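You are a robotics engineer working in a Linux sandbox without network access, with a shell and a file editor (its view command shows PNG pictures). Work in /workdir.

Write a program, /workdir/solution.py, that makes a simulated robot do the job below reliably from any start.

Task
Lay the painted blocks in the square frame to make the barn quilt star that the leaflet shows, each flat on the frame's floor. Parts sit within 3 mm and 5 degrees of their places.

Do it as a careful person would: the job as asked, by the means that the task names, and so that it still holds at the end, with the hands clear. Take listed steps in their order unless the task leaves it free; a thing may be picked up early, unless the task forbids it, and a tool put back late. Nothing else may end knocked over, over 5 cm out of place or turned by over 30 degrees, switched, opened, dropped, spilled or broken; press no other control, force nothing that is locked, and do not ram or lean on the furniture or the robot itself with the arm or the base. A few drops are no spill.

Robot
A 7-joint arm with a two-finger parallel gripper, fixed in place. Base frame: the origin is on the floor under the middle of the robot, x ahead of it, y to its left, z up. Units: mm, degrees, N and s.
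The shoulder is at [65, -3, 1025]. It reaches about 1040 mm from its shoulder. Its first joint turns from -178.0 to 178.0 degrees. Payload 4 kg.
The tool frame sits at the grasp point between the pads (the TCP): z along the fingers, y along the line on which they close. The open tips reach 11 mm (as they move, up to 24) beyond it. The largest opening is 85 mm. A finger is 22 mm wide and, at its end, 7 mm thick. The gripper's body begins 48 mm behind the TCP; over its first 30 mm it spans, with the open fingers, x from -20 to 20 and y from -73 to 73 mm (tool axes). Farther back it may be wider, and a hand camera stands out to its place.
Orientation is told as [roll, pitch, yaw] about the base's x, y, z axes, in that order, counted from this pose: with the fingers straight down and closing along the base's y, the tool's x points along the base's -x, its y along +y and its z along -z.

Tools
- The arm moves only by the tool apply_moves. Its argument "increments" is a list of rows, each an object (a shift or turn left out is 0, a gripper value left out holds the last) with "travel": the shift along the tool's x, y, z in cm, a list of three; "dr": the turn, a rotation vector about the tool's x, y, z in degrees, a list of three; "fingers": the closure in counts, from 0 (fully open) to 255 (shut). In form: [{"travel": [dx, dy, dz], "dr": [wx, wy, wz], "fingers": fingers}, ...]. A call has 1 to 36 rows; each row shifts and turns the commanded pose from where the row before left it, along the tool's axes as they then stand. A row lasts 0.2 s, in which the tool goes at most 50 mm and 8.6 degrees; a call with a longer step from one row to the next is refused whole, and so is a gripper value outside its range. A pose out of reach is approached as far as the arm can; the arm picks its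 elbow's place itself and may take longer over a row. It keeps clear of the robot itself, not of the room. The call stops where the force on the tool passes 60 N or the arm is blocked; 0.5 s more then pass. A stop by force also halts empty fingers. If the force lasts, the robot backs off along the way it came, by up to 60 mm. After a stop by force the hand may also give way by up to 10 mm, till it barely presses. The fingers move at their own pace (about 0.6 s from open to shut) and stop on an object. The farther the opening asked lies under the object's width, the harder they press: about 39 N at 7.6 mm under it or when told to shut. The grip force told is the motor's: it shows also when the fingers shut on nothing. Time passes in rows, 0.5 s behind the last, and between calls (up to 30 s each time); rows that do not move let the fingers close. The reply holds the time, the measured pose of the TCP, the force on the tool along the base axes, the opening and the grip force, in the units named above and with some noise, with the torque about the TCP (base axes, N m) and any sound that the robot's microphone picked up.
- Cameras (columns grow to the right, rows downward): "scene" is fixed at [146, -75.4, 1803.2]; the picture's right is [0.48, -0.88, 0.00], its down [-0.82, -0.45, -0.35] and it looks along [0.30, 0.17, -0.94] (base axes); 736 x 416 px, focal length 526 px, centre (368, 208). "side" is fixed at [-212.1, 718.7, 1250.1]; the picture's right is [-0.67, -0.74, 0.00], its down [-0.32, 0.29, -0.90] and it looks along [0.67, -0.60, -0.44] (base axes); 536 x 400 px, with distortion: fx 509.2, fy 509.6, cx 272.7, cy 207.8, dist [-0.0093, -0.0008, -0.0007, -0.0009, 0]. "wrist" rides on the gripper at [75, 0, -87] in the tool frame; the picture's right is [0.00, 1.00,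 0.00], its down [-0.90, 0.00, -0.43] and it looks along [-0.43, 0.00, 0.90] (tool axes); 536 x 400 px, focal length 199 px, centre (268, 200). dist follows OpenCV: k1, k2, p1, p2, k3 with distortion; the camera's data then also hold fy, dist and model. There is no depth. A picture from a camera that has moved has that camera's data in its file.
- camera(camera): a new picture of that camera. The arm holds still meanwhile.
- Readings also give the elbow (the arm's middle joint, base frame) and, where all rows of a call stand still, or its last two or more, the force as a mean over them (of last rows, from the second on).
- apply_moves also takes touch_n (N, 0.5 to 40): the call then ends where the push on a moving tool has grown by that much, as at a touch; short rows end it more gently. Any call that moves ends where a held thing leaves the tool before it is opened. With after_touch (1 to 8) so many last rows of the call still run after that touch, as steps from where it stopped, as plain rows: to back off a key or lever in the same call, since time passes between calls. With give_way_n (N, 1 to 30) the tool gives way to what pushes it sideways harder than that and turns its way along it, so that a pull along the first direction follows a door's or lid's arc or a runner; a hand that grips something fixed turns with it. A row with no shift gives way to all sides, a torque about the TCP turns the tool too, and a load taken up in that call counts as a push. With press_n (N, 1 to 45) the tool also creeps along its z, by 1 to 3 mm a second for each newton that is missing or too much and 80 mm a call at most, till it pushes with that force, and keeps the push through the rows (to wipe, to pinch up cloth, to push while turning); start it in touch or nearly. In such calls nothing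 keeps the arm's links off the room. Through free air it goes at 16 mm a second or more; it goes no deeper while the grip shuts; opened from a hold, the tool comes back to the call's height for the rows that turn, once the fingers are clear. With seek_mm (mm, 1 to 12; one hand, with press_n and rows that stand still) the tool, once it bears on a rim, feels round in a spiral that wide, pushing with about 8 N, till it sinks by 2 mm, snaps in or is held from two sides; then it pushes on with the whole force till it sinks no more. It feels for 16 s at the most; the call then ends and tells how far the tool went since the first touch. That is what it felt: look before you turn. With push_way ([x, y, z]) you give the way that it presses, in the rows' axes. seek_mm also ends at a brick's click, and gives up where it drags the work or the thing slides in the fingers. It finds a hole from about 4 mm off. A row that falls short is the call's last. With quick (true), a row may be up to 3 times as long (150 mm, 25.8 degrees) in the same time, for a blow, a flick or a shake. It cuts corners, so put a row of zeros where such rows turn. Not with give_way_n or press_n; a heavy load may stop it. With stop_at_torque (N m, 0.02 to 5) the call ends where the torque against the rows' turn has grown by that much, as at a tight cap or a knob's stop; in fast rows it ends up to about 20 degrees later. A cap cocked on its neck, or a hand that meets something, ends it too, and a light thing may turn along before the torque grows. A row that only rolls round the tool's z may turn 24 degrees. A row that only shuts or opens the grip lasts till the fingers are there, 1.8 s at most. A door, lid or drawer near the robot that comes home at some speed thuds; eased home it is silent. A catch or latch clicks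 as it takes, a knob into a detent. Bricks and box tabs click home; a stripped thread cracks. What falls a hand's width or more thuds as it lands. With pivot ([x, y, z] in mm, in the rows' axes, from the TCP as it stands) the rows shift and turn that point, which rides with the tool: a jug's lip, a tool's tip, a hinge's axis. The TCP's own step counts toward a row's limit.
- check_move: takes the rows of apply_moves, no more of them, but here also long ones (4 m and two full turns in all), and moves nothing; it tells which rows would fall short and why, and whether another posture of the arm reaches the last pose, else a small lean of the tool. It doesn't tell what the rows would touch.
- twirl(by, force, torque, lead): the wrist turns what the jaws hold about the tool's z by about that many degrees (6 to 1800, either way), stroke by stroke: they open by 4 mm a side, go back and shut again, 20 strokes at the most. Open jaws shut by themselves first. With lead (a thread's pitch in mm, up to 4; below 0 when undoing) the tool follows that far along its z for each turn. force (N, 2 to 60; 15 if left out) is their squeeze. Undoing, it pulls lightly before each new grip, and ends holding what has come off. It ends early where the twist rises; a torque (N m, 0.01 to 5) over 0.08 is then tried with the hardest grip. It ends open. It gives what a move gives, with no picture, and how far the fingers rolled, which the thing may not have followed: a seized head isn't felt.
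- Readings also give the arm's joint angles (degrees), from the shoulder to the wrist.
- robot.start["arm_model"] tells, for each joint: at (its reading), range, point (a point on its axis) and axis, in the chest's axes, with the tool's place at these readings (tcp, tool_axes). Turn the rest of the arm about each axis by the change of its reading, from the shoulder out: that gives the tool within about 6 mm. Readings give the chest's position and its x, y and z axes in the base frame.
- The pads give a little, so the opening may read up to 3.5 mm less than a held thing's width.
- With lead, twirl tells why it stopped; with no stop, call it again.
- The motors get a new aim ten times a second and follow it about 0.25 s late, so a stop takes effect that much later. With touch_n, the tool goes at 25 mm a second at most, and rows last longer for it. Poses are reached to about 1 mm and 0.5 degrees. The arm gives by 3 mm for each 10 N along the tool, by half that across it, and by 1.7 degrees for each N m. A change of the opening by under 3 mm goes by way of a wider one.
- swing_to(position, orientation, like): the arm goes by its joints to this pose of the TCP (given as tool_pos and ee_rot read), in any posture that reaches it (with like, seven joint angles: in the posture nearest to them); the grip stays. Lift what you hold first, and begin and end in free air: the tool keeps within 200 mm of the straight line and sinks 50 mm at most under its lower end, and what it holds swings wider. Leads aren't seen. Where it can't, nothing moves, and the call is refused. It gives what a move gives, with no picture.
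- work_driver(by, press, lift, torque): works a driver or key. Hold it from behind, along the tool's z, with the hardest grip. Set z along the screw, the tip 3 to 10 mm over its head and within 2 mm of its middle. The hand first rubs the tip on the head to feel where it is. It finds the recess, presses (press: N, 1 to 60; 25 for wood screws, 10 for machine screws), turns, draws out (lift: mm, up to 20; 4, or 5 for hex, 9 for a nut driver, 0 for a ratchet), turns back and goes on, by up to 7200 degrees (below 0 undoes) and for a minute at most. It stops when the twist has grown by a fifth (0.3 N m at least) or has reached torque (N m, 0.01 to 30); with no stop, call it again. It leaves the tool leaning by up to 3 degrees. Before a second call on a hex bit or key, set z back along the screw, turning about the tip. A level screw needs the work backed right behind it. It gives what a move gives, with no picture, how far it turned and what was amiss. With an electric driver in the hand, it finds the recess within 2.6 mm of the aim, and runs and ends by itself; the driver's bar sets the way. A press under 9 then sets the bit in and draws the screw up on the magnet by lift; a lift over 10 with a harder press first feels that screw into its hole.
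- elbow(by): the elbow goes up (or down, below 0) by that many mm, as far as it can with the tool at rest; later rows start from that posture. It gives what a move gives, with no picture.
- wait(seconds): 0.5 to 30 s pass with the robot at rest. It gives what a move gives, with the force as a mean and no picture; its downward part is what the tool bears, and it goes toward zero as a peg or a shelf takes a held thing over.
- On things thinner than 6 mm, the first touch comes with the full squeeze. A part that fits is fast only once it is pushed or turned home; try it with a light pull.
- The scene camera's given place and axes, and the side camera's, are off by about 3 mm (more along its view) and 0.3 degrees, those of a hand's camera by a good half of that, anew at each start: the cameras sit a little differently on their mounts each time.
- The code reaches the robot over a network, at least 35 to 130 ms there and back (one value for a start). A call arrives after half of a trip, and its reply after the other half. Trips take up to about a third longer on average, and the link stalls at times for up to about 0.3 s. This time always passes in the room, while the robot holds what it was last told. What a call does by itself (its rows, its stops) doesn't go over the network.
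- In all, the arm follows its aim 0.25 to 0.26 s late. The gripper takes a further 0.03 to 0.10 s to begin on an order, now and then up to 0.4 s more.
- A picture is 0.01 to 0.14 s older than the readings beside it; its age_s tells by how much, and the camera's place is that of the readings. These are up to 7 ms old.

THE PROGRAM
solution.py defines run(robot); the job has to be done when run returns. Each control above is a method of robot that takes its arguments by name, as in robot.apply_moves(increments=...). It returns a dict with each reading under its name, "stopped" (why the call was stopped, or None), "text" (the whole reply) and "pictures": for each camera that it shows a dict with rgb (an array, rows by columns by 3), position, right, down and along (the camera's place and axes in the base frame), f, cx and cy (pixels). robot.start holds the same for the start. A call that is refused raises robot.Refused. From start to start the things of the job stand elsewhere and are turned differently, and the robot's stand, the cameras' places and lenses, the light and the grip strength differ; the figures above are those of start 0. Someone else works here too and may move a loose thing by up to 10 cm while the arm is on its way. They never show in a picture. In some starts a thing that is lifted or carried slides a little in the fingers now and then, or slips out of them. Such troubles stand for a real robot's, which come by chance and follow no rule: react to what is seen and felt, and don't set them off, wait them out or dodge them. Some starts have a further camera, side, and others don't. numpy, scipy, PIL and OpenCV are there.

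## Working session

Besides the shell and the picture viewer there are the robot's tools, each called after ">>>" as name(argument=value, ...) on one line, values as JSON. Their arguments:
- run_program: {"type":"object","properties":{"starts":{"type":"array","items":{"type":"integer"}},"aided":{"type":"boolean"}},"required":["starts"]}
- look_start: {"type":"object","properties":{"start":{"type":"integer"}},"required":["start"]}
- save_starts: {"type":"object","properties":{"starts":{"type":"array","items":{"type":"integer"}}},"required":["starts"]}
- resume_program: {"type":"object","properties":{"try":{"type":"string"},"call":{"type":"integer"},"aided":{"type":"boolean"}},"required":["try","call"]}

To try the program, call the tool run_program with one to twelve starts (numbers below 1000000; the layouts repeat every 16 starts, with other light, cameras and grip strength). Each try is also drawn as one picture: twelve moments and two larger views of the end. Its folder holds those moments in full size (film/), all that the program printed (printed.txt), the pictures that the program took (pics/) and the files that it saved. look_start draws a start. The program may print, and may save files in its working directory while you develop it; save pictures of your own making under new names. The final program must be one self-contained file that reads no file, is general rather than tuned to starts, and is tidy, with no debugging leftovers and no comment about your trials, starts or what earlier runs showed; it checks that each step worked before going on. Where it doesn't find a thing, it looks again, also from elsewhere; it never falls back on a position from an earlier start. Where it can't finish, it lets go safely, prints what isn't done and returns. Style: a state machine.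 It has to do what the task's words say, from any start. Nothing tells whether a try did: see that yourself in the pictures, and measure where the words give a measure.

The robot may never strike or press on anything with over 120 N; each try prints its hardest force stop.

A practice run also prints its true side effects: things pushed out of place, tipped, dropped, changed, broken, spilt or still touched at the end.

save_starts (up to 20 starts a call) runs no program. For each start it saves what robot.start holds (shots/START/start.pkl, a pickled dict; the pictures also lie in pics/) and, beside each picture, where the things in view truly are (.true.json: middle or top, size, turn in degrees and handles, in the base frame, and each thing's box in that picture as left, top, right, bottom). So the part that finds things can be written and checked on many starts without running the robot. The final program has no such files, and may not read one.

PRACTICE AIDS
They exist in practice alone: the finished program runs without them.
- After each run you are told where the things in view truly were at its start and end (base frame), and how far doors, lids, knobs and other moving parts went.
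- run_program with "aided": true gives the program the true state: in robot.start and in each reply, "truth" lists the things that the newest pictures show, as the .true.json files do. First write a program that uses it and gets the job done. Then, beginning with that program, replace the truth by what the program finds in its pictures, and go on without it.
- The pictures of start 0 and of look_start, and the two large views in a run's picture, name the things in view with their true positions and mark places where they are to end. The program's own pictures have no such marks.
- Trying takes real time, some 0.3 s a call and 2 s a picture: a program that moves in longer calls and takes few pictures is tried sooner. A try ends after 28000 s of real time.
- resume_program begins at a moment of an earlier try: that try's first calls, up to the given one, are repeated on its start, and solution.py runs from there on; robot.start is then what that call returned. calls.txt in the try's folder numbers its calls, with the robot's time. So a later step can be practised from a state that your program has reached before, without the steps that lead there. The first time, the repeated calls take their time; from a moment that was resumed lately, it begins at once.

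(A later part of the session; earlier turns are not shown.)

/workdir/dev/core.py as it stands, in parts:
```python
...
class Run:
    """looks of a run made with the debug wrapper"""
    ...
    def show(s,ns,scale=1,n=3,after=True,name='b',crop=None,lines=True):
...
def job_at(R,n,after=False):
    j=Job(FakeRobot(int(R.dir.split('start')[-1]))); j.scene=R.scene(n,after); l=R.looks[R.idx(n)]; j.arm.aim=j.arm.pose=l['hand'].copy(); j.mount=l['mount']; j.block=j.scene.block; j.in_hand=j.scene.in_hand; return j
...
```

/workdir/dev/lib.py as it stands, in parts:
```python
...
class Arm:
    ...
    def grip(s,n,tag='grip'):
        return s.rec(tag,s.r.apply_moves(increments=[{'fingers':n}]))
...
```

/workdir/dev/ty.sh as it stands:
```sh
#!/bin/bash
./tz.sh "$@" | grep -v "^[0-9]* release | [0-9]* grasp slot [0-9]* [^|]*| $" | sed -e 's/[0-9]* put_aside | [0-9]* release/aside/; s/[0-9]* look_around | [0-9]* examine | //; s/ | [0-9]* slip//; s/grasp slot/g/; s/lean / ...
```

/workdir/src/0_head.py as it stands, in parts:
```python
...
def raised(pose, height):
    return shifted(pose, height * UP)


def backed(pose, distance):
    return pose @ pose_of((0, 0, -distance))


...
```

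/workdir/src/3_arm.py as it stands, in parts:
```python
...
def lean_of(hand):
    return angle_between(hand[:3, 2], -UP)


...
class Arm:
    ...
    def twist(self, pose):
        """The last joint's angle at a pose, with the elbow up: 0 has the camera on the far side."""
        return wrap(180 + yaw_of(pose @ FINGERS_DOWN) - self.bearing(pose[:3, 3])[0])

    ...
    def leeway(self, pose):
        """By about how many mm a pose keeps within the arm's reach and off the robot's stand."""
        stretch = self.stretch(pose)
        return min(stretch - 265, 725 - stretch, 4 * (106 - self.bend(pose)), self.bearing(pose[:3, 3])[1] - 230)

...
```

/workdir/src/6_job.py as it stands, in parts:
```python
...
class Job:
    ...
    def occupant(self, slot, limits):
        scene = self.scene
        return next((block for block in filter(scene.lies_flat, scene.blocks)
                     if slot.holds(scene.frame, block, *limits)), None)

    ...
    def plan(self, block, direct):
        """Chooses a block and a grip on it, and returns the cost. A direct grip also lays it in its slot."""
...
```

```bash
cd /workdir && sed -n 300,362p src/6_job.py; cat dev/debug.py; cat dev/tz.sh dev/tr.sh
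```

```text
        beside = [block for block in neighbours(self.scene, next_block, next_block.pose) if block in laid]
        return next_block, sorted(beside, key=lambda block: block.distance(points).min())

    def crowding(self, laid):
        """The laid block that most narrows the next slot, where that has become too tight."""
        next_block, beside = self.beside_slot(laid)
        beside = [block for block in beside if self.setbacks[block] < 2]
        return beside[:1] if beside and best_seat(self.scene, next_block, next_block.pose)[1] <= 0.8 else []

    def hemming(self, laid):
        """The blocks of later steps that lie beside the next slot, if they leave the fingers no room there."""
        step, obstacles = BLOCKS.index(self.slot.kind), self.obstacles()
        later = [block for block in self.beside_slot(laid)[1] if BLOCKS.index(block.kind) > step]
        if later and not any(self.laying_cost(grip, obstacles) < self.DROP_COST for grip in GRIPS[self.slot.kind]):
            return later
        return []

    def choose_among(self, wanted):
        """Picks the block that is easiest to lay, else one that can be taken to a better place."""
        wanted.sort(key=lambda block: norm(block.place - self.scene.frame.place) + 200 * self.setbacks[block])
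        for direct, limit in ((True, self.DROP_COST), (True, np.inf), (False, np.inf)):
            if any(block.sure and self.plan(block, direct) < limit for block in wanted):
                return self.approach
        self.block = next((block for block in wanted if not block.sure), wanted[0])
        return self.make_room if self.block.sure else self.examine

    def seat(self, hold, width, obstacles):
        """The best way to lay a block in the slot, with the hand at hold in its frame.

        Returns the cost, the block's pose and how far above the floor it has to be let go."""
        options = [(np.inf, None, 0)]
        for turn in self.slot.kind.turns:
            pose = self.scene.frame.pose @ self.slot.aim @ turn
            cost = self.reach_cost(pose @ hold)
            for drop in (0, 5, 8, 11) if cost < np.inf else ():
                room = obstacles.room(raised(pose @ hold, drop), width + 4.5)
                if room > 0.7:
                    options.append((cost + 3 * max(0.0, 2.5 - room) + (drop and self.DROP_COST + drop), pose, drop))
        return min(options, key=lambda option: option[0])

    def laying_cost(self, grip, obstacles):
        return self.seat(grip.hand, grip.width, obstacles)[0] if grip.lean < 20 else np.inf

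    def plan(self, block, direct):
        """Chooses a block and a grip on it, and returns the cost. A direct grip also lays it in its slot."""
        self.block, best = block, np.inf
        if direct and (block.kind is not self.slot.kind or not self.scene.lies_flat(block)):
            return best
        obstacles = Obstacles(self.scene, block)
        for grip in GRIPS[block.kind]:
            hand = block.pose @ grip.hand
            if grip.cost > best or direct and grip.lean > 20:
                continue
            cost = (grip.cost + 4 * (self.setbacks[grip] + self.setbacks[grip.width]) + self.reach_cost(hand)
                    + min(norm(difference(hand, self.arm.aim)[3:]) / 30, 1))
            if cost >= best:
                continue
            room, opening = max((obstacles.room(hand, grip.width + spare) - (12 - spare) / 4, grip.width + spare)
                                for spare in (5, 12))
            cost += 2 * max(0.0, 5 - room) + (0 if room > -0.7 else np.inf)
            if direct and cost < best:
                cost += self.laying_cost(grip, obstacles)
            if cost < best:


# ======== development trace (not part of the final program)
import pickle, time, traceback
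class Tap:
    def __init__(s,robot): s.r=robot; s.start=robot.start; s.Refused=robot.Refused; s.n=0; s.truth=robot.start.get('truth'); s.log=[]; s.job=None; s.out=open('trace.txt','w')
    def P(s,*x): print(s.n,*x,file=s.out,flush=True)
    def __getattr__(s,name):
        f=getattr(s.r,name)
        def g(**k):
            s.n+=1
            try: o=f(**k)
            except s.Refused as e: s.P('   REFUSED',name,str(e)[:200]); raise
            if o.get('truth'): s.truth=o['truth']
            if o.get('stopped'): s.P('   stop',o['stopped'][:90],o.get('tool_pos'),o.get('contact_force'))
            if name!='camera':
                if 'out of reach' in o['text']: s.P('   REACH',o['text'][o['text'].index('out of reach'):][:200].split('\n')[0],o['joint angles'])
                for l in o['text'].split('\n'):
                    if 'sound' in l or 'heard' in l: s.P('   ',l[:100])
            s.log.append(dict(n=s.n,call=name,**{k:o.get(k) for k in('clock','tool_pos','ee_rot','opening','joint angles','stopped','contact_force','truth','gripper_force')}))
            return o
        return g
def tilt_of(pose): return angle_between(pose[:3,2],UP)
def fmt(v): return '['+' '.join('%.1f'%x for x in np.ravel(v))+']'
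def dump(t): return t and (t.kind.name,t.pose.copy(),t.sure,t.seen_from,t.known)
def run(robot):
    tap=Tap(robot); job=Job(tap); looks=[]; t0=time.time()
    if INJECT:
        rng=np.random.default_rng(int(abs(robot.start['tool_pos'][0])*1000)+int(robot.start['pictures']['wrist']['rgb'].sum())%1000+INJECT); done=set(); carry=job.carry
        def carry_and_drop():
            seat,_=job.held_seat()
            if job.slot in done or seat is None or job.scene.frame_lost: return carry()
            done.add(job.slot)
            if rng.random()>INJECT_P[job.slot.kind.name[:3]]: return carry()
            arm=job.arm; end=job.hover(job.holding(seat)); path=arm.between(arm.aim,end,5)
            if rng.random()<INJECT_P['in']: k=len(path)-1-int(rng.uniform(0,1)**1.5*min(len(path)-1,30))
            else: k=int(rng.uniform(0,len(path)-1))
            tilt=rng.uniform(0,30)*heading(rng.uniform(0,360))*(rng.random()<0.5)
            mid=job.hover(nudged(path[k],[0,0,0,*tilt]))
            if job.reach_cost(mid)==np.inf: mid=job.hover(path[k])
            job.travel(mid); way=end[:3,3]-mid[:3,3]; way=way*min(1,60/max(norm(way),1))*[1,1,0]
            tap.P('   INJECT slot',job.slots.index(job.slot),fmt(mid[:3,3]),'in frame' if job.scene.in_frame(mid[:3,3],20) else '')
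            arm.move(job.hover(nudged(mid,[*way,0,0,0])),step=20,opening=min(85,job.grip.width+20))
            raise Slipped
        job.carry=carry_and_drop
    def traced(name):
        f=getattr(job,name)
        def g(*a,**k):
            b=job.block; tap.P(name,'t%.0f'%job.arm.reply['clock'],*([b.kind.name[:4],fmt([*b.place,yaw_of(b.pose),tilt_of(b.pose)])] if b and name in('approach','examine','release','look_around','put_aside','slide','make_room') else []),
              *(['slot',job.slots.index(job.slot),'direct' if job.direct else 'ASIDE','w%.0f lean %d cost %.0f open %.0f'%(job.grip.width,job.grip.lean,job.grip.cost,job.opening)] if name=='grasp' else []),
              *([fmt(job.arm.joints)] if name in('grasp','insert') else []))
            try: r=f(*a,**k)
            except (ValueError,cv2.error,Blocked,robot.Refused) as e: tap.P('   EXC',traceback.format_exc()[-600:] if isinstance(e,(ValueError,cv2.error)) else repr(e)[:150]); raise
            if name=='examine' and b in job.scene.blocks: tap.P('   found',fmt([*b.middle,tilt_of(b.pose)]),b.sure,'truth',*[(t['centre'],t['tilt']) for t in tap.truth or [] if t['name'][:1] in 'bls' and 'frame' not in t['name'] and t['name'].split()[-2 if 'tri' in t['name'] else 0]==b.kind.name.split()[0] and norm(np.array(t['centre'])-b.middle)<30])
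            if name=='calibrate': tap.P('   mount',fmt(job.mount[:3,3]),'frame',fmt([*job.scene.frame.place,yaw_of(job.scene.frame.pose)]))
            def err(sl,o):
                e=difference(o.pose,sl.nearest(job.scene.frame,o,sl.place)); q=(job.scene.frame.pose)[:3,:3]; return np.r_[(q.T@e[:3])[:2],e[5]]
            if name in('release','slide') and job.scene.in_frame(job.block.place):
                sl=min((q for q in job.slots if q.kind is job.block.kind),key=lambda q:norm(err(q,job.block)[:2])); tap.P('   PLACED',job.slots.index(sl),fmt(err(sl,job.block)),job.block.sure,job.scene.frame.sure)
            if name=='measure':
                E={k:(err(sl,o),o.sure) for k,sl in enumerate(job.slots) for o in [job.occupant(sl,(8,15))] if o}
                tap.P('   measured',len(E),'worst',' '.join('%d:%s%s'%(k,fmt(e),'' if su else '?') for k,(e,su) in sorted(E.items(),key=lambda it:-max(norm(it[1][0][:2]),abs(it[1][0][2])*.6)-9*(not it[1][1]))[:3]))
            return r
        setattr(job,name,g)
    for name in ('begin find_frame find_leaflet feel_floor calibrate survey examine approach look_around grasp carry insert release put_aside recover_from_slip miss search_frame back_off measure finish slide make_room straighten regain_frame give_up').split():
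        if hasattr(job,name): traced(name)
    pic=job.picture
    def picture():
        v=pic(); s=job.scene
        looks.append(dict(n=tap.n,hand=v.hand,opening=job.arm.opening,mount=job.mount,tint=job.table_tint,things=[dump(t) for t in [s.frame,s.leaflet,*s.blocks]],in_hand=job.in_hand,block=s.blocks.index(job.block) if job.block in s.blocks else None,truth=tap.truth))
        return v
    job.picture=picture
    lk=job.look
    def look():
        s=job.scene; f0=s.frame.pose.copy(); h0=job.in_hand; b0=list(s.blocks); s0=job.slid; v=lk()
        d=difference(s.frame.pose,f0)
        if norm(d)>1.5: tap.P('   frame moved',fmt(d[[0,1,5]]))
        if h0 is not None:
            d=difference(job.in_hand,h0)
            if job.slid and not s0: tap.P('   SLID',fmt(d))
        for b in b0:
            if b not in s.blocks: tap.P('   lost',b.kind.name[:4],fmt(b.place))
        if job.tries['searches of the table'] and job.block:
            for b in s.blocks:
                if b not in b0: tap.P('   new',b.kind.name[:4],fmt(b.place),b.sure)
        return v
    job.look=look
    try: job.run()
    except Exception: tap.P(traceback.format_exc()); print('CRASH',traceback.format_exc()[-300:])
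    tap.P('end',' '.join('%s=%d'%(k.replace('tries to ','')[:14],v) for k,v in job.tries.items() if v>1),'real %.0f'%(time.time()-t0)); pickle.dump(dict(looks=looks,log=tap.log),open('dev.pkl','wb'))
#!/bin/bash
# very compact trace
./tq.sh "$@" | sed -e 's/[0-9]* \(lost\|new\) [a-z]* *\[[-0-9 ]*\]\( False\| True\)\? | //g' -e 's/stop stopped in row [0-9]*:he held thing[^|]*| [0-9]* slip/SLIP/g' -e 's/Trueruth/T/g; s/\(put_aside\|release\|look_around\|examine\) \([a-z]*\) *\[[-0-9 ]*\]/\1/g; s/ open [0-9]*//'
#!/bin/bash
# condensed trace: tr.sh run [from-call] [to-call]
f=/workdir/runs/$1/trace.txt
awk -v a=${2:-0} -v b=${3:-99999} '$1>=a && $1<=b || $1!~/^[0-9]+$/' $f | grep -v -E ' (carry|insert) t' | sed -e 's/stop stopped in row [0-9]*: the force on the tool changed by as much as was asked; the commanded pos*/touch/' -e 's/  */ /g' -e '/ grasp /s/ \[.*//' | cut -c1-150
```

```bash
cd /workdir/dev && ./ty.sh 023_start105 | tail -30 | cut -c1-260; echo; tail -30 ../runs/023_start105/trace.txt | cut -c1-200
```

```text
0 begin | 2 find_frame | 4 find_leaflet | 6 feel_floor | 12 calibrate | 24 mount [74 -1 -88] frame [501 112 740 0] | 24 survey | 32 g 0  | 
63 INJECT slot 1 [412 237 855]  | 89 found [375 254 749 0] T [376, 254, 749], 0) | 91 g 1  | 
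355 INJECT slot 13 [490 304 836]  | 381 found [517 278 754 89] T | 383 g 13  | 
aside | 421 examine | 429 found [516 337 755 0] T | 431 g 14  | 
442 INJECT slot 14 [496 117 861] in frame | 468 found [426 184 799 0] T | 470 g 14 ASIDE w30 L0 c0 | 
aside | 495 M14 8:[0 -1 -0] 10:[0 -1 -0] 1:[-1 0 0] | 497 g 14  | 
512 release | 524 M15 10:[0 -1 -0] 8:[0 -1 -0] 7:[0 -1 0] | 524 slide cent [501 111 767 90 0] | 
732 give_up | 733 end real 1377 | 

678 approach t1273 red  [691.4 427.3 740.1 -154.6 0.0]
680 approach t1279 red  [692.4 427.8 740.1 -154.2 0.0]
682 approach t1285 red  [690.9 427.6 740.1 -154.7 0.0]
684 approach t1292 red  [692.6 427.8 740.1 -154.2 0.0]
686 approach t1298 red  [691.3 427.6 740.1 -154.5 0.0]
688 approach t1304 red  [692.4 427.7 740.1 -154.2 0.0]
690 approach t1310 red  [691.2 427.4 740.1 -154.8 0.0]
692 approach t1316 red  [692.5 427.7 740.1 -154.3 0.0]
694 approach t1323 red  [691.5 427.4 740.1 -154.7 0.0]
696 approach t1329 red  [692.5 427.8 740.1 -154.1 0.0]
698 approach t1335 red  [691.4 427.2 740.1 -154.5 0.0]
700 approach t1342 red  [692.6 428.0 740.1 -154.1 0.0]
702 approach t1348 red  [691.3 427.4 740.1 -154.5 0.0]
704 approach t1354 red  [692.5 427.8 740.1 -154.2 0.0]
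706 approach t1360 red  [691.1 427.4 740.1 -154.7 0.0]
708 approach t1367 red  [692.4 427.8 740.1 -154.2 0.0]
710 approach t1373 red  [691.3 427.3 740.1 -154.8 0.0]
712 approach t1379 red  [692.4 427.7 740.1 -154.4 0.0]
714 approach t1386 red  [690.7 427.6 740.1 -154.8 0.0]
716 approach t1392 red  [692.2 428.0 740.1 -154.2 0.0]
718 approach t1398 red  [691.2 427.4 740.1 -154.7 0.0]
720 approach t1404 red  [692.5 427.8 740.1 -154.0 0.0]
722 approach t1411 red  [691.2 427.4 740.1 -154.6 0.0]
724 approach t1417 red  [692.5 427.7 740.1 -154.3 0.0]
726 approach t1423 red  [691.2 427.3 740.1 -154.8 0.0]
728 approach t1430 red  [692.5 428.0 740.1 -154.4 0.0]
730 approach t1436 red  [690.9 427.4 740.1 -154.8 0.0]
732 approach t1442 red  [692.6 427.9 740.1 -153.9 0.0]
732 give_up t1442
733 end  real 1377
```

```bash
cd /workdir/dev && cat core.py | head -80; cat ../src/3_arm.py; cat ../src/5_plan.py
```

```text
import glob,pickle,sys,time,json
exec(''.join(open(f).read() for f in sorted(glob.glob('/workdir/src/[0-9]*.py'))))
np.set_printoptions(precision=2,suppress=True,linewidth=170)
NOM=np.eye(4); NOM[:3,:3]=np.array([[0,1,0],[-0.9028,0,-0.43],[-0.43,0,0.9028]]).T; NOM[:3,3]=[75,0,-87.5]
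def hand_of(o):
    p=np.eye(4); p[:3,:3]=Rotation.from_euler('xyz',o['ee_rot'],degrees=True).as_matrix(); p[:3,3]=o['tool_pos']; return p@FINGERS_DOWN
def load(run,mount=NOM):
    L=pickle.load(open(f'/workdir/runs/{run}/log.pkl','rb')); out=[]
    for t,o in L:
        if o.get('pictures') and 'wrist' in o['pictures']:
            v=View(o['pictures']['wrist'],hand_of(o),o['opening'],mount,np.array([-0.05,-0.22])); v.tag=t; v.o=o; out.append(v)
    return out
KIND={'square quilt frame':FRAME,'blue square block':CORNER,'large cream triangle':SIDE,'small red triangle':POINT}
def truth(v):
    return [Thing(KIND[t['name']],pose_of(np.array(t['centre'])-[0,0,KIND[t['name']].height/2],t['yaw'])) for t in v.o['truth'] if t['name'] in KIND]
PAL=np.array([[0,0,0],[0,160,0],[255,0,0],[0,0,255],[255,255,0],[200,130,60],[80,80,80],[240,240,240]],np.uint8)
def draw(v,things,s=1,im=None):
    im=cv2.resize(v.rgb.astype(np.uint8) if im is None else im,None,fx=s,fy=s,interpolation=cv2.INTER_CUBIC)
    for t in things:
        for so in t.kind.solids:
            P=apply(t.pose,so.corners); uv=(v.project(P)+.5)*s-.5; ok=(P-v.eye)@v.pose[:3,2]>5
            fac=(so.normals@apply(inverse(t.pose),v.eye)>so.offsets)
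            for i,j in so.edges:
                onf=(abs(so.normals@so.corners[i]-so.offsets)<1e-3)&(abs(so.normals@so.corners[j]-so.offsets)<1e-3)
                if ok[i] and ok[j] and (fac&onf).any(): cv2.line(im,tuple(np.rint(uv[i]*8).astype(int).tolist()),tuple(np.rint(uv[j]*8).astype(int).tolist()),(0,255,255),1,cv2.LINE_AA,3)
    return im
def sheet(ims,n=3,name='b'):
    ims=list(ims)
    while len(ims)%n: ims.append(ims[0]*0)
    cv2.imwrite(f'/workdir/v/{name}.png',np.vstack([np.hstack(ims[i:i+n]) for i in range(0,len(ims),n)])[...,::-1])
from PIL import Image
BYNAME={k.name:k for k in (FRAME,LEAFLET,*BLOCKS)}
def mk(t):
    b=Thing(BYNAME[t[0]],t[1].copy(),t[3]); b.sure=t[2]; b.known=t[4] if len(t)>4 else t[2]; return b
class Run:
    """looks of a run made with the debug wrapper"""
    def __init__(s,run):
        s.dir=f'/workdir/runs/{run}'; d=pickle.load(open(s.dir+'/dev.pkl','rb')); s.looks=d['looks']; s.log=d['log']
        s.files=sorted(glob.glob(s.dir+'/pics/*_wrist.png'),key=lambda f:int(f.split('/')[-1].split('_')[0]))[1:]; s.ns=[l['n'] for l in s.looks]
    def idx(s,n): return int(np.argmin(abs(np.array(s.ns)-n)))
    def view(s,n):
        i=s.idx(n); l=s.looks[i]; f=s.files[i]; j=json.load(open(f[:-4]+'.json'))
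        v=View(dict(rgb=np.array(Image.open(f).convert('RGB')),f=j['f'],cx=j['cx'],cy=j['cy']),l['hand'],l['opening'],l['mount'],l['tint']); v.l=l; v.n=l['n']; v.o=l; return v
    def scene(s,n,after=False):
        i=min(s.idx(n)+after,len(s.looks)-1); l=s.looks[i]; sc=Scene(); T=[t and mk(t) for t in l['things']]; sc.untouched=False
        sc.frame,sc.leaflet,sc.blocks=T[0],T[1],T[2:]; sc.tabletop[:]=(norm(sc.spots)>200)&(norm(sc.spots)<950); sc.block=None if l['block'] is None else sc.blocks[l['block']]; sc.in_hand=l['in_hand']
        return sc
    def show(s,ns,scale=1,n=3,after=True,name='b',crop=None,lines=True):
        ims=[]
        for k in ns:
            v=s.view(k); sc=s.scene(k,after)
            if sc.in_hand is not None and sc.block: sc.block.pose=v.hand@sc.in_hand
            im=draw(v,sc.things() if lines else [],scale)
            if crop: im=np.ascontiguousarray(im[int(crop[1]*scale):int(crop[3]*scale),int(crop[0]*scale):int(crop[2]*scale)])
            cv2.putText(im,str(v.n),(5,20),0,.7,(255,255,0),2); ims.append(im)
        sheet(ims,n,name)
class FakeRobot:
    class Refused(Exception): pass
    def __init__(s,n): s.start=pickle.load(open(f'/workdir/shots/{n%16}/start.pkl','rb'))
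def job_at(R,n,after=False):
    j=Job(FakeRobot(int(R.dir.split('start')[-1]))); j.scene=R.scene(n,after); l=R.looks[R.idx(n)]; j.arm.aim=j.arm.pose=l['hand'].copy(); j.mount=l['mount']; j.block=j.scene.block; j.in_hand=j.scene.in_hand; return j
def tilt_of(pose): return angle_between(pose[:3,2],UP)

# ---------------------------------------------------------------- the arm

class Slipped(Exception):
    """The held block has left the fingers."""


class Blocked(Exception):
    """The arm could not go where it was sent."""


def hand_pose(place, yaw, tilt=(0, 0, 0)):
    return pose_of(place, yaw, tilt) @ FINGERS_DOWN


def lean_of(hand):
    return angle_between(hand[:3, 2], -UP)


def counts_for(opening):
    return int(round(np.interp(opening, OPENINGS, COUNTS)))


class Arm:
    """Moves the hand through poses and keeps the newest readings."""

    UPPER_ARM, FOREARM, HAND = 421.0, 314.0, 309.5

    def __init__(self, robot):
        self.robot = robot
        start = robot.start
        joints = start["arm_model"]
        points = np.array(joints["point"]) @ np.array(start["chest axes"]) + start["chest position"]
        self.shoulder = np.append(points[0, :2], points[1, 2])
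        self.held_width = 0.0
        self.take(start)
        self.aim = self.pose.copy()

    def take(self, reply):
        self.reply = reply
        self.pose = np.eye(4)
        self.pose[:3, :3] = Rotation.from_euler("xyz", reply["ee_rot"], degrees=True).as_matrix()
        self.pose[:3, 3] = reply["tool_pos"]
        self.pose = self.pose @ FINGERS_DOWN
        self.opening = reply["opening"]
        self.joints = np.array(reply["joint angles"])

    def bearing(self, place):
        """The direction and the distance of a place from the first joint's axis."""
        offset = np.asarray(place)[..., :2] - self.shoulder[:2]
        return np.degrees(np.arctan2(offset[..., 1], offset[..., 0])), norm(offset)

    def twist(self, pose):
        """The last joint's angle at a pose, with the elbow up: 0 has the camera on the far side."""
        return wrap(180 + yaw_of(pose @ FINGERS_DOWN) - self.bearing(pose[:3, 3])[0])

    def facing(self, place, twist, lean=0.0):
        """The hand at a place with this twist, its fingers leaning outward by lean."""
        bearing = self.bearing(place)[0]
        return hand_pose(place, bearing + twist - 180, lean * heading(bearing - 90))

    def stretch(self, pose):
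        """The distance from the shoulder to the wrist."""
        return norm(backed(pose, self.HAND)[:3, 3] - self.shoulder)

    def bend(self, pose):
        """The angle between the forearm and the fingers, with the elbow up."""
        wrist, stretch = backed(pose, self.HAND)[:3, 3], self.stretch(pose)
        cosine = (stretch ** 2 + self.FOREARM ** 2 - self.UPPER_ARM ** 2) / (2 * self.FOREARM * stretch)
        rise = np.arcsin((wrist - self.shoulder)[2] / stretch) - np.arccos(np.clip(cosine, -1, 1))
        return angle_between(np.cos(rise) * heading(self.bearing(wrist)[0]) + np.sin(rise) * UP, pose[:3, 2])

    def leeway(self, pose):
        """By about how many mm a pose keeps within the arm's reach and off the robot's stand."""
        stretch = self.stretch(pose)
        return min(stretch - 265, 725 - stretch, 4 * (106 - self.bend(pose)), self.bearing(pose[:3, 3])[1] - 230)

    def reaches(self, pose):
        return self.leeway(pose) > 8

    def between(self, start, end, step, turn=8.0):
        """Poses from start to end, the last joint turning the way that stays within its range."""
        (yaw, tilt), (end_yaw, end_tilt) = (yaw_and_tilt(pose @ FINGERS_DOWN) for pose in (start, end))
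        swing = wrap(end_yaw - yaw)
        if abs(swing) > 5:
            swing = self.twist(end) - self.twist(start) + self.bearing(end[:3, 3])[0] - self.bearing(start[:3, 3])[0]
        shift = end[:3, 3] - start[:3, 3]
        count = int(np.ceil(max(norm(shift) / step, (abs(swing) + norm(end_tilt - tilt)) / turn, 1e-6)))
        return [hand_pose(start[:3, 3] + t * shift, yaw + t * swing, tilt + t * (end_tilt - tilt))
                for t in np.arange(1, count + 1) / count]

    def move(self, *targets, step=40.0, opening=None, touch=None):
        """Goes through the targets. With touch (N) it stops at a contact, and returns whether there was one."""
        path = [self.aim]
        for target in targets:
            path += self.between(path[-1], target, step)
        path += [path[-1]] * (0 if touch else 1)
        options = {"touch_n": touch} if touch else {}
        while len(path) > 1:
            leg, path = path[:37], path[36:]
            rows = [self.row(before, after, opening) for before, after in zip(leg, leg[1:])]
            self.take(self.robot.apply_moves(increments=rows, **options))
            why = self.reply["stopped"] or ("out of reach" if "out of reach" in self.reply["text"] else "")
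            self.aim = self.pose.copy() if why else leg[-1]
            if "left the tool" in why or self.opening < self.held_width - 8:
                raise Slipped
            if "as much as was asked" in why:
                return True
            if why:
                raise Blocked(why)
        return False

    def row(self, before, after, opening):
        relative = inverse(before) @ after
        row = {"travel": (relative[:3, 3] / 10).tolist(),
               "dr": Rotation.from_matrix(relative[:3, :3]).as_rotvec(degrees=True).tolist()}
        if opening is not None:
            row["fingers"] = counts_for(opening)
        return row

    def settle(self, target, within=0.4, tries=6):
        """Corrects the aim in free air until the readings agree with the target."""
        for _ in range(tries):
            error = difference(target, self.pose)
            if norm(error[:2]) < within and abs(error[2]) < 2 * within and norm(error[3:]) < 1.2 * within:
                break
            self.aim = nudged(self.aim, 0.7 * difference(self.pose, self.aim))
            self.move(target, step=10)

    def fingers(self, opening):
        self.take(self.robot.apply_moves(increments=[{"fingers": counts_for(opening)}]))

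    def contorted(self):
        """Whether the hand stands upright with the elbow or the wrist far from its usual posture."""
        return lean_of(self.aim) < 25 and (abs(self.joints[2]) > 75 or abs(self.joints[4]) > 100)

    def unwind(self, poses):
        """Goes by the joints, and into the elbow-up posture, to the first of these poses in free air that allows it."""
        for pose in poses:
            angles = Rotation.from_matrix((pose @ FINGERS_DOWN)[:3, :3]).as_euler("xyz", degrees=True)
            like = np.array([self.bearing(pose[:3, 3])[0], 20, 0, 80, 0, 80, self.twist(pose)])
            with contextlib.suppress(self.robot.Refused):
                self.take(self.robot.swing_to(position=pose[:3, 3].tolist(), orientation=angles.tolist(),
                                              like=like.tolist()))
                self.aim = self.pose.copy()
                return

# ---------------------------------------------------------------- grips, places and room for the hand

MOST_LEAN = 63
LET_GO = 7  # by how much the fingers open to let go of a tipped block


@functools.lru_cache(maxsize=None)
def hand_shape(opening):
    """The faces of the hand's convex parts, where each part's faces begin, and the corners."""
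    parts = [np.vstack(part) for part in gripper_parts(opening)]
    parts.append(np.vstack([slab(76, -50, 50, z) for z in (-70, -350)]) + [26, 0, 0])
    faces = [np.unique(ConvexHull(part).equations.round(5), axis=0) for part in parts]
    return np.vstack(faces), np.cumsum([0] + [len(part) for part in faces[:-1]]), np.vstack(parts)


def lowest_point(hand, opening):
    return apply(hand, hand_shape(round(opening))[2])[:, 2].min()


def ways_down(kind, hand, width):
    """How a block can be set on the table with the hand at this pose in its frame, the best way first.

    Each way is a cost, the direction in the block's frame that points down and whether the block is then tipped.
    One that is held by its two faces is tipped onto an edge, so that it sinks flat, or else set on a side again."""
    def best(downs, costs, tipped):
        lean = angle_between(downs, hand[:3, 2])
        spare = (kind.corners @ downs.T).max(axis=0) - (hand_corners @ downs.T).max(axis=0)
        costs = np.where((lean < MOST_LEAN) & (spare > 0.5), costs + lean / 2, np.inf)
        return costs.min(), downs[costs.argmin()], tipped

    sides, hand_corners = kind.solids[0].normals[2:], apply(hand, hand_shape(round(width + LET_GO))[2])
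    ways = [best(-UP[None], 0, False), best(sides, 80, False)]
    askew = angle_between(sides, hand[:3, 2])
    if abs(hand[2, 1]) > 0.9 and askew.min() < 25:
        tilts = np.arange(32, 47, 2)
        downs = np.outer(np.sin(np.radians(tilts)), sides[askew.argmin()]) - np.outer(np.cos(np.radians(tilts)), UP)
        ways.append(best(downs, tilts - 20 + askew.min(), True))
    return sorted((way for way in ways if way[0] < np.inf), key=lambda way: way[0])


def drawn_away(hand):
    """A leaning hand drawn back on a level: its upper pad lays a tipped block flat as the lower one leaves it."""
    way = hand[:3, 2] * [1, 1, 0]
    return shifted(hand, -32 * way / norm(way))


class Grip:
    """A pose of the hand in a block's frame, the width between the pads and a cost for choosing it."""

    def __init__(self, kind, tips, width, cost):
        self.hand, self.width = backed(tips, tip_reach(width)), width
        self.lean = lean_of(tips)
        self.cost = cost + min((way[0] for way in ways_down(kind, self.hand, width)), default=np.inf)


def top_grips(kind, holds):
    """Every way to make the holds (spot, yaw, width, depth, cost) from above: from either side, upright or leaning."""
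    grips = []
    for hold, turn, side, lean in itertools.product(holds, kind.turns[:2], (0, 180), range(-72, 73, 8)):
        spot, yaw, width, depth, cost = hold
        slope = abs(np.sin(np.radians(lean)))
        tips = turn @ hand_pose([*spot, kind.height - depth + 3 * slope], yaw + side) @ pose_of(tilt=(0, lean, 0))
        grips.append(Grip(kind, backed(tips, -7 * slope ** 3), width, cost))
    return grips


def face_grips(kind):
    """Grips on the two flat faces of a block that lies on its side."""
    solid, grips = kind.solids[0], []
    for angle, short, aside, side in itertools.product(range(0, 360, 15), (6, 11), (0, -10, 10), (-90, 90)):
        tips = pose_of(solid.middle, angle) @ pose_of((-short, aside, 0), tilt=(0, 90, 0)) @ pose_of(yaw=side)
        if solid.distance(apply(tips, [[-4, 0, -6], [4, 0, -6]])).max() < 0:
            grips.append(Grip(kind, tips, kind.height, (short + abs(aside)) / 3))
    return grips


def leg_holds(height, cost):
    """One pad flat on a triangle's short side, the other on the opposite corner."""
    return [((side * (height / 2 - 3), -3), side * 45, height * np.sqrt(2), 9, cost) for side in (-1, 1)]


# The red triangles meet apex to apex, so the second of a pair is held by its two sharp corners. The last has
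# neighbours at all its corners; it is held by its very top, lowered well into its gap and let go the rest of the way.
GRIPS = {kind: sorted((grip for grip in grips if grip.cost < np.inf), key=lambda grip: grip.cost) for kind, grips in {
    CORNER: top_grips(CORNER, [((shift, 0), 0, 44, 8, abs(shift) / 3) for shift in (0, -10, 10)]) + face_grips(CORNER),
    SIDE: top_grips(SIDE, [((0, 0), 0, 43.3, 8, 0)] + leg_holds(43, 12)) + face_grips(SIDE),
    CENTRE: top_grips(CENTRE, [((0, 0), 45, 44, 13, 0)]),
    POINT: top_grips(POINT, [((0, 0), 0, 30.4, 8, 0), ((0, 0), 0, 30.4, 5.5, 2), ((0, -19), 90, 58.5, 9, 3),
                             ((0, -9), 90, 58.5, 9, 6)] + leg_holds(30, 14)) + face_grips(POINT),
}.items()}


class Slot:
    """A block's place in the frame, and the aim, which lies a little outward to leave more room for the red points."""

    def __init__(self, kind, quarter, spot, yaw, outward):
        self.kind = kind
        self.place, self.aim = (pose_of(yaw=quarter) @ pose_of([*point, FLOOR_HEIGHT], yaw)
                                for point in (spot, np.add(spot, outward)))

    def nearest(self, frame, block, local):
        """Of the like poses that the place or the aim stands for, the one nearest to the block."""
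        return min((frame.pose @ local @ turn for turn in self.kind.turns),
                   key=lambda pose: norm(difference(block.pose, pose)[3:]))

    def holds(self, frame, block, shift, turn):
        error = difference(block.pose, self.nearest(frame, block, self.place))
        return block.kind is self.kind and norm(error[:3]) < shift and norm(error[3:]) < turn


def star():
    """The places in the leaflet's order, the red points going once round the star."""
    side = 2 * UNIT - (GAP + SIDE.corners[:, 0].max()) / 2
    inward = UNIT / 2 - (GAP + POINT.corners[:, 0].max()) / np.sqrt(8)
    return ([Slot(CORNER, quarter, (1.5 * UNIT, 1.5 * UNIT), 0, (0.9, 0.9)) for quarter in QUARTERS]
            + [Slot(SIDE, quarter, (side, 0), 90, (1.1, 0)) for quarter in QUARTERS]
            + [Slot(CENTRE, 0, (0, 0), 0, (0, 0))]
            + [Slot(POINT, quarter, *place) for quarter in QUARTERS
               for place in (((UNIT + inward, UNIT - inward), 45, (0.6, 0.3)),
                             ((UNIT - inward, UNIT + inward), -135, (0.3, 0.6)))])


class Obstacles:
    """The surfaces that the hand has to keep clear of."""

    PLENTY = 8.0

    def __init__(self, scene, *but):
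        self.table = scene.table
        self.leaflet = apply(scene.leaflet.pose, LEAFLET.surface)
        self.points = np.vstack([apply(thing.pose, thing.kind.surface) for thing in scene.things(scene.leaflet, *but)])

    def gap(self, points, hand, opening):
        faces, starts, _ = hand_shape(round(opening))
        local = apply(inverse(hand), points)
        local = local[(abs(local[:, :2]) < 135).all(axis=1) & (local[:, 2] < 55)]
        return np.maximum.reduceat(local @ faces[:, :3].T + faces[:, 3], starts, axis=1).min() if len(local) else np.inf

    def from_leaflet(self, hand, opening):
        return self.gap(self.leaflet, hand, opening) - 14

    def room(self, hand, opening):
        """The gap between the hand at this pose and the nearest thing, up to PLENTY."""
        lowest = lowest_point(hand, opening)
        high = self.points[self.points[:, 2] > lowest - self.PLENTY]
        gaps = 1.5 * (lowest - self.table), self.gap(high, hand, opening), self.from_leaflet(hand, opening)
        return min(self.PLENTY, *gaps)

    def top_near(self, place, radius):
        return self.points[norm(self.points[:, :2] - place[:2]) < radius, 2].max(initial=self.table)


def gaps_around(scene, block, poses):
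    """For each pose of a block in the frame, its gaps to the walls and to each neighbour."""
    solid = block.kind.solids[0]
    corners = apply(poses, solid.corners)
    gaps = list(FRAME_OPENING / 2 - abs(apply(inverse(scene.frame.pose) @ poses, solid.corners)[..., :2]).max(axis=1).T)
    for other in neighbours(scene, block, poses[0]):
        body = other.kind.solids[0]
        theirs = apply(inverse(poses), apply(other.pose, body.corners))
        ours = apply(inverse(other.pose), corners.reshape(-1, 3)).reshape(corners.shape)
        gaps.append(np.maximum((ours @ body.normals[2:].T - body.offsets[2:]).min(axis=1).max(axis=1),
                               (theirs @ solid.normals[2:].T - solid.offsets[2:]).min(axis=1).max(axis=1)))
    return np.array(gaps)


def neighbours(scene, block, pose):
    """The blocks that lie close beside a block at this pose."""
    points = apply(pose, block.kind.points)
    return [other for other in scene.blocks if other is not block and other.distance(points).min() < 7]


def best_seat(scene, block, aim):
    """The pose close to the aim that keeps the most room to the walls and to the neighbours, and its narrowest gap."""
    def score(poses):
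        tight = np.maximum(2.0 - gaps_around(scene, block, poses), 0)
        away = ((apply(poses, block.kind.corners) - apply(aim, block.kind.corners)) ** 2).sum(axis=-1).mean(axis=-1)
        return -(tight ** 2).sum(axis=0) - 0.25 * away

    pose, _ = search(score, aim, [1.5, 1.5, 0, 0, 0, 1.5], 150, 4)
    return pose, gaps_around(scene, block, pose[None]).min()
```

```bash
cd /workdir/dev && cat > a1.py <<'E'
from core import *
R=Run('023_start105')
for n in (700,702,704,706):
    j=job_at(R,n,True); b=j.block
    laid={j.occupant(s,j.NEARLY_IN_PLACE):s for s in j.slots}; laid.pop(None,None)
    j.slot=next(s for s in j.slots if s not in laid.values())
    for d in (True,False):
        c=j.plan(b,d)
        if c<np.inf:
            h=b.pose@j.grip.hand
            print(n,d,'slot',j.slots.index(j.slot),round(c,2),j.grip.width,j.grip.lean,j.grip.cost,'tw',j.arm.twist(h),'lee',j.arm.leeway(h),j.arm.leeway(raised(backed(h,lean_of(h)),45)),b.place, j.arm.twist(j.arm.aim),lean_of(j.arm.aim))
E
python a1.py; grep -n "grasp" ../runs/023_start105/trace.txt | tail -3; sed -n '/^52[0-9]/,/^54[0-9]/p' ../runs/023_start105/trace.txt | cut -c1-160 | head -30
```

```text
700 False slot 15 32.12 42.42640687119285 23.999999999999975 25.999999999999986 tw 126.17861088019538 lee 19.740020692592907 17.252016337196324 [692.63 428.05 740.1 ] -8.423040821174055 23.704969441293482
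702 False slot 15 28.91 30.4 23.999999999999975 13.999999999999988 tw -8.708556415456428 lee 94.21388245071398 95.40654086207599 [691.34 427.45 740.1 ] 126.23489914828656 23.90708835254498
704 False slot 15 32.48 42.42640687119285 23.999999999999975 25.999999999999986 tw 126.10129481961224 lee 19.874952610193304 17.372538153840537 [692.46 427.77 740.1 ] -8.537370593582978 23.90708835254498
706 False slot 15 28.17 30.4 23.999999999999975 13.999999999999988 tw -8.932592018215416 lee 94.35933888256136 95.54164780686904 [691.11 427.36 740.1 ] 126.04866057597837 24.30309218328978
146:431 grasp t640 slot 14 direct w58 lean 0 cost 3 open 70 [39.9 50.5 8.5 73.5 -8.0 56.9 -15.2]
160:470 grasp t714 slot 14 ASIDE w30 lean 0 cost 0 open 42 [11.7 30.2 -20.6 109.0 14.5 43.4 7.6]
167:497 grasp t757 slot 14 direct w58 lean 0 cost 3 open 70 [47.9 35.8 3.3 106.4 -2.8 37.9 -88.2]
524    measured 15 worst 10:[0.4 -1.3 -0.6] 8:[0.2 -1.3 -0.1] 7:[0.8 -1.0 0.5]
524 slide t798 cent [501.5 111.4 767.1 90.5 0.0]
528    stop stopped in row 7: the force on the tool changed by as much as was asked; the commanded pos [501.3, 110.8, 826.6] [0.7, -0.6, 0.9]
532    PLACED 8 [0.6 0.5 -0.3] True True
532 approach t814 red  [691.3 425.6 740.1 -153.0 0.0]
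534 approach t821 red  [691.0 427.4 740.1 -154.6 0.0]
536 approach t827 red  [692.4 428.0 740.1 -154.2 0.0]
538 approach t834 red  [691.0 427.5 740.1 -154.8 0.0]
540 approach t840 red  [692.4 427.9 740.1 -154.1 0.0]
```

```bash
cd /workdir/dev && ./ty.sh 023_start100 | tail -22 | cut -c1-300; echo ------; ./ty.sh 023_start136 | tail -40 | cut -c1-260
```

```text
0 begin | 2 find_frame | 4 find_leaflet | 6 feel_floor | 12 calibrate | 24 mount [75 0 -85] frame [445 63 740 4] | 24 survey | 32 g 0 direct w44 L7 c4 | 
42 INJECT slot 0 [432 125 846] in frame | 68 found [434 129 776 0] T [434, 129, 776], 0) | 70 g 0  | 
226 INJECT slot 7 [474 4 842] in frame | 252 found [450 14 778 16] T [450, 14, 780], 16) | 254 g 7 ASIDE w43 L0 c0 | 
aside | 272 g 7  | 
301 INJECT slot 8 [403 -7 874] in frame | 327 found [388 -1 802 0] T | 329 g 8 ASIDE w44 L0 c0 | 
aside | 352 M8 3:[0 -0 0] 6:[-0 1 0] 1:[-0 0 0] | 354 g 8  | 
382 INJECT slot 9 [559 104 858]  | 408 found [655 134 750 89] T [655, 134, 751], 90) | 410 g 9  | 
442 INJECT slot 10 [442 167 855] in frame | 460 straighten | 470 found [347 223 755 89] T [348, 223, 755], 90) | 472 g 10  | 
503 INJECT slot 11 [427 134 861] in frame | 529 found [406 123 785 67] T [407, 123, 787], 114) | 531 g 11 ASIDE w58 L7 c7 | 
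539 SLID [0 -0 1 -0 -0 0] | aside | 556 M11 8:[-0 -1 0] 10:[1 -1 0] 5:[1 0 -0] | 558 g 11  | 
615 release | 627 M14 5:[2 0 -0] 8:[-0 -2 1] 10:[1 -1 0] | 627 slide crea [443 132 767 -176 0] | 
643 M14 8:[-0 -2 1] 10:[1 -1 0] 1:[-1 0 0] | 643 slide cent [446 61 767 -174 0] | 
653 g 14  | 
678 release | 690 M15 10:[1 -1 0] 2:[-1 -1 -0] 11:[-1 0 -0] | 690 examine | 698 found [347 223 755 89] T [348, 223, 755], 90) | 700 g 15 ASIDE w30 L90 c47 | 
aside | 718 examine | 726 found [364 278 755 0] T [364, 279, 755], 180) | 728 g 15  | 
739 INJECT slot 15 [460 61 859] in frame | 765 found [655 134 750 89] T [655, 134, 751], 90) | 767 g 15 ASIDE w30 L90 c62 | 
aside | 785 examine | 793 found [599 303 755 0] T [599, 304, 755], 0) | 795 g 15  | 
809 release | 813 survey | 829 search_frame | 837 examine | 867 look_around | 881 examine | 881 straighten | 891 look_around | 905 examine | 913 look_around | 927 examine | 935 survey | 951 survey | 967 search_frame | 975 examine | 983 survey | 999 survey | 1015 search_frame | 1023 examine | 1031 su
------
0 begin | 2 find_frame | 4 find_leaflet | 6 feel_floor | 12 calibrate | 24 mount [75 0 -87] frame [478 391 740 46] | 24 survey | 32 g 0  | 
130 INJECT slot 4 [388 553 818]  | 156 found [379 568 749 0] T [379, 568, 749], 0) | 159 g 4  | 
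188 INJECT slot 5 [629 170 818]  | 206 found [640 190 749 0] T [641, 190, 749], 0) | 208 g 5 direct w43 L7 c4 | 
268 release | 280 M8 7:[0 1 1] 2:[-0 -0 -0] 1:[-0 0 0] | 296 found [544 72 758 0] T | 298 g 8  | 
401 release | 413 M13 7:[0 1 1] 9:[0 -1 -0] 6:[-0 -0 0] | 415 g 13  | 
449 release | 461 M15 7:[1 1 1] 13:[-0 -1 0] 9:[0 -1 -0] | 461 slide crea [528 347 767 48 0] | 
477 M15 9:[0 -1 -0] 13:[0 -1 0] 2:[-0 -1 0] | 479 g 15 direct w30 L7 c4 | 
512 INJECT slot 16 [424 536 866]  | 538 found [491 612 755 0] T [492, 613, 755], 180) | 538 make_room red [491 612 740 135 0] | 538 slide red [491 612 740 135 0] | 
539 EXC Blocked('out of reach') | 539 back_off | 540 straighten | 542 make_room red [491 612 740 135 0] | 542 slide red [491 612 740 135 0] | 
543 EXC Blocked('out of reach') | 543 back_off | 544 straighten | 546 make_room red [491 612 740 135 0] | 546 slide red [491 612 740 135 0] | 
547 EXC Blocked('out of reach') | 547 back_off | 548 straighten | 550 make_room red [491 612 740 135 0] | 550 slide red [491 612 740 135 0] | 
551 EXC Blocked('out of reach') | 551 back_off | 552 straighten | 554 make_room red [491 612 740 135 0] | 554 slide red [491 612 740 135 0] | 
555 EXC Blocked('out of reach') | 555 back_off | 556 straighten | 558 make_room red [491 612 740 135 0] | 558 slide red [491 612 740 135 0] | 
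559 EXC Blocked('out of reach') | 559 back_off | 560 straighten | 562 make_room red [491 612 740 135 0] | 562 slide red [491 612 740 135 0] | 
563 EXC Blocked('out of reach') | 563 back_off | 564 straighten | 566 make_room red [491 612 740 135 0] | 566 slide red [491 612 740 135 0] | 
567 EXC Blocked('out of reach') | 567 back_off | 568 straighten | 570 make_room red [491 612 740 135 0] | 570 slide red [491 612 740 135 0] | 
571 EXC Blocked('out of reach') | 571 back_off | 572 straighten | 574 make_room red [491 612 740 135 0] | 574 slide red [491 612 740 135 0] | 
575 EXC Blocked('out of reach') | 575 back_off | 576 straighten | 578 make_room red [491 612 740 135 0] | 578 slide red [491 612 740 135 0] | 
579 EXC Blocked('out of reach') | 579 back_off | 580 straighten | 582 make_room red [491 612 740 135 0] | 582 slide red [491 612 740 135 0] | 
583 EXC Blocked('out of reach') | 583 back_off | 584 straighten | 586 make_room red [491 612 740 135 0] | 586 slide red [491 612 740 135 0] | 
587 EXC Blocked('out of reach') | 587 back_off | 588 straighten | 590 make_room red [491 612 740 135 0] | 590 slide red [491 612 740 135 0] | 
591 EXC Blocked('out of reach') | 591 back_off | 592 straighten | 594 make_room red [491 612 740 135 0] | 594 slide red [491 612 740 135 0] | 
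595 EXC Blocked('out of reach') | 595 back_off | 596 straighten | 598 make_room red [491 612 740 135 0] | 598 slide red [491 612 740 135 0] | 
599 EXC Blocked('out of reach') | 599 back_off | 599 give_up | 600 end real 1071 | 
```

```bash
cd /workdir/dev && ./tr.sh 023_start100 809 1030 | head -70; cat > a2.py <<'E'
from core import *
R=Run('023_start100')
ns=[n for n in R.ns if 829<n<=846]
print(ns)
R.show(ns,scale=1,n=4,name='b')
R=Run('023_start136')
ns=[n for n in R.ns if 514<n<=541]
print(ns)
R.show(ns[-8:],scale=1,n=4,name='c')
E
python a2.py
```

```text
809 touch [483.6, 8.5, 812.6] [0.1, 0.5, 0.8]
809 release t1368 red [484.2 8.8 787.4 -40.4 0.3]
813 PLACED 15 [-0.1 -0.7 0.1] True True
813 survey t1372
827 frame moved [-1.6 -0.4 0.1]
829 search_frame t1401
837 new red [499.7 52.5 767.3] False
837 examine t1417 red [530.7 48.8 746.3 0.0 0.0]
845 look_around t1432 red [480.8 96.0 767.3 -174.5 0.0]
859 new red [499.7 52.6 767.3] False
859 examine t1468 red [530.8 51.0 746.3 0.0 0.0]
867 look_around t1482 red [492.6 97.5 767.3 -176.1 0.0]
881 new red [499.0 52.4 767.3] False
881 examine t1519 red [477.6 42.5 796.3 0.0 0.0]
881 straighten t1519
885 lost red [477.8 42.5 796.3]
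891 look_around t1545 red [469.0 22.6 767.3 84.2 0.0]
905 new red [499.1 53.2 767.3] False
905 examine t1580 red [529.0 52.6 746.3 0.0 0.0]
913 look_around t1595 red [491.5 105.9 784.9 -132.0 76.5]
927 examine t1630 red [526.5 52.2 746.3 0.0 0.0]
935 survey t1644
937 frame moved [0.5 -1.6 -0.0]
949 frame moved [-1.6 -0.7 0.3]
951 survey t1679
965 frame moved [-0.8 -1.7 0.1]
967 search_frame t1707
975 examine t1723 red [530.7 48.8 746.3 0.0 0.0]
983 survey t1738
997 frame moved [-1.1 -1.4 -0.0]
999 survey t1774
1013 frame moved [-1.8 -2.4 0.3]
1015 frame moved [1.2 1.3 -0.1]
1015 search_frame t1804
1023 new red [498.5 52.9 767.3] False
1023 examine t1819 red [531.1 48.8 746.3 0.0 0.0]
[831, 833, 835, 837, 839, 841, 843, 845]
[516, 518, 520, 522, 524, 526, 528, 530, 532, 534, 536, 538]
```

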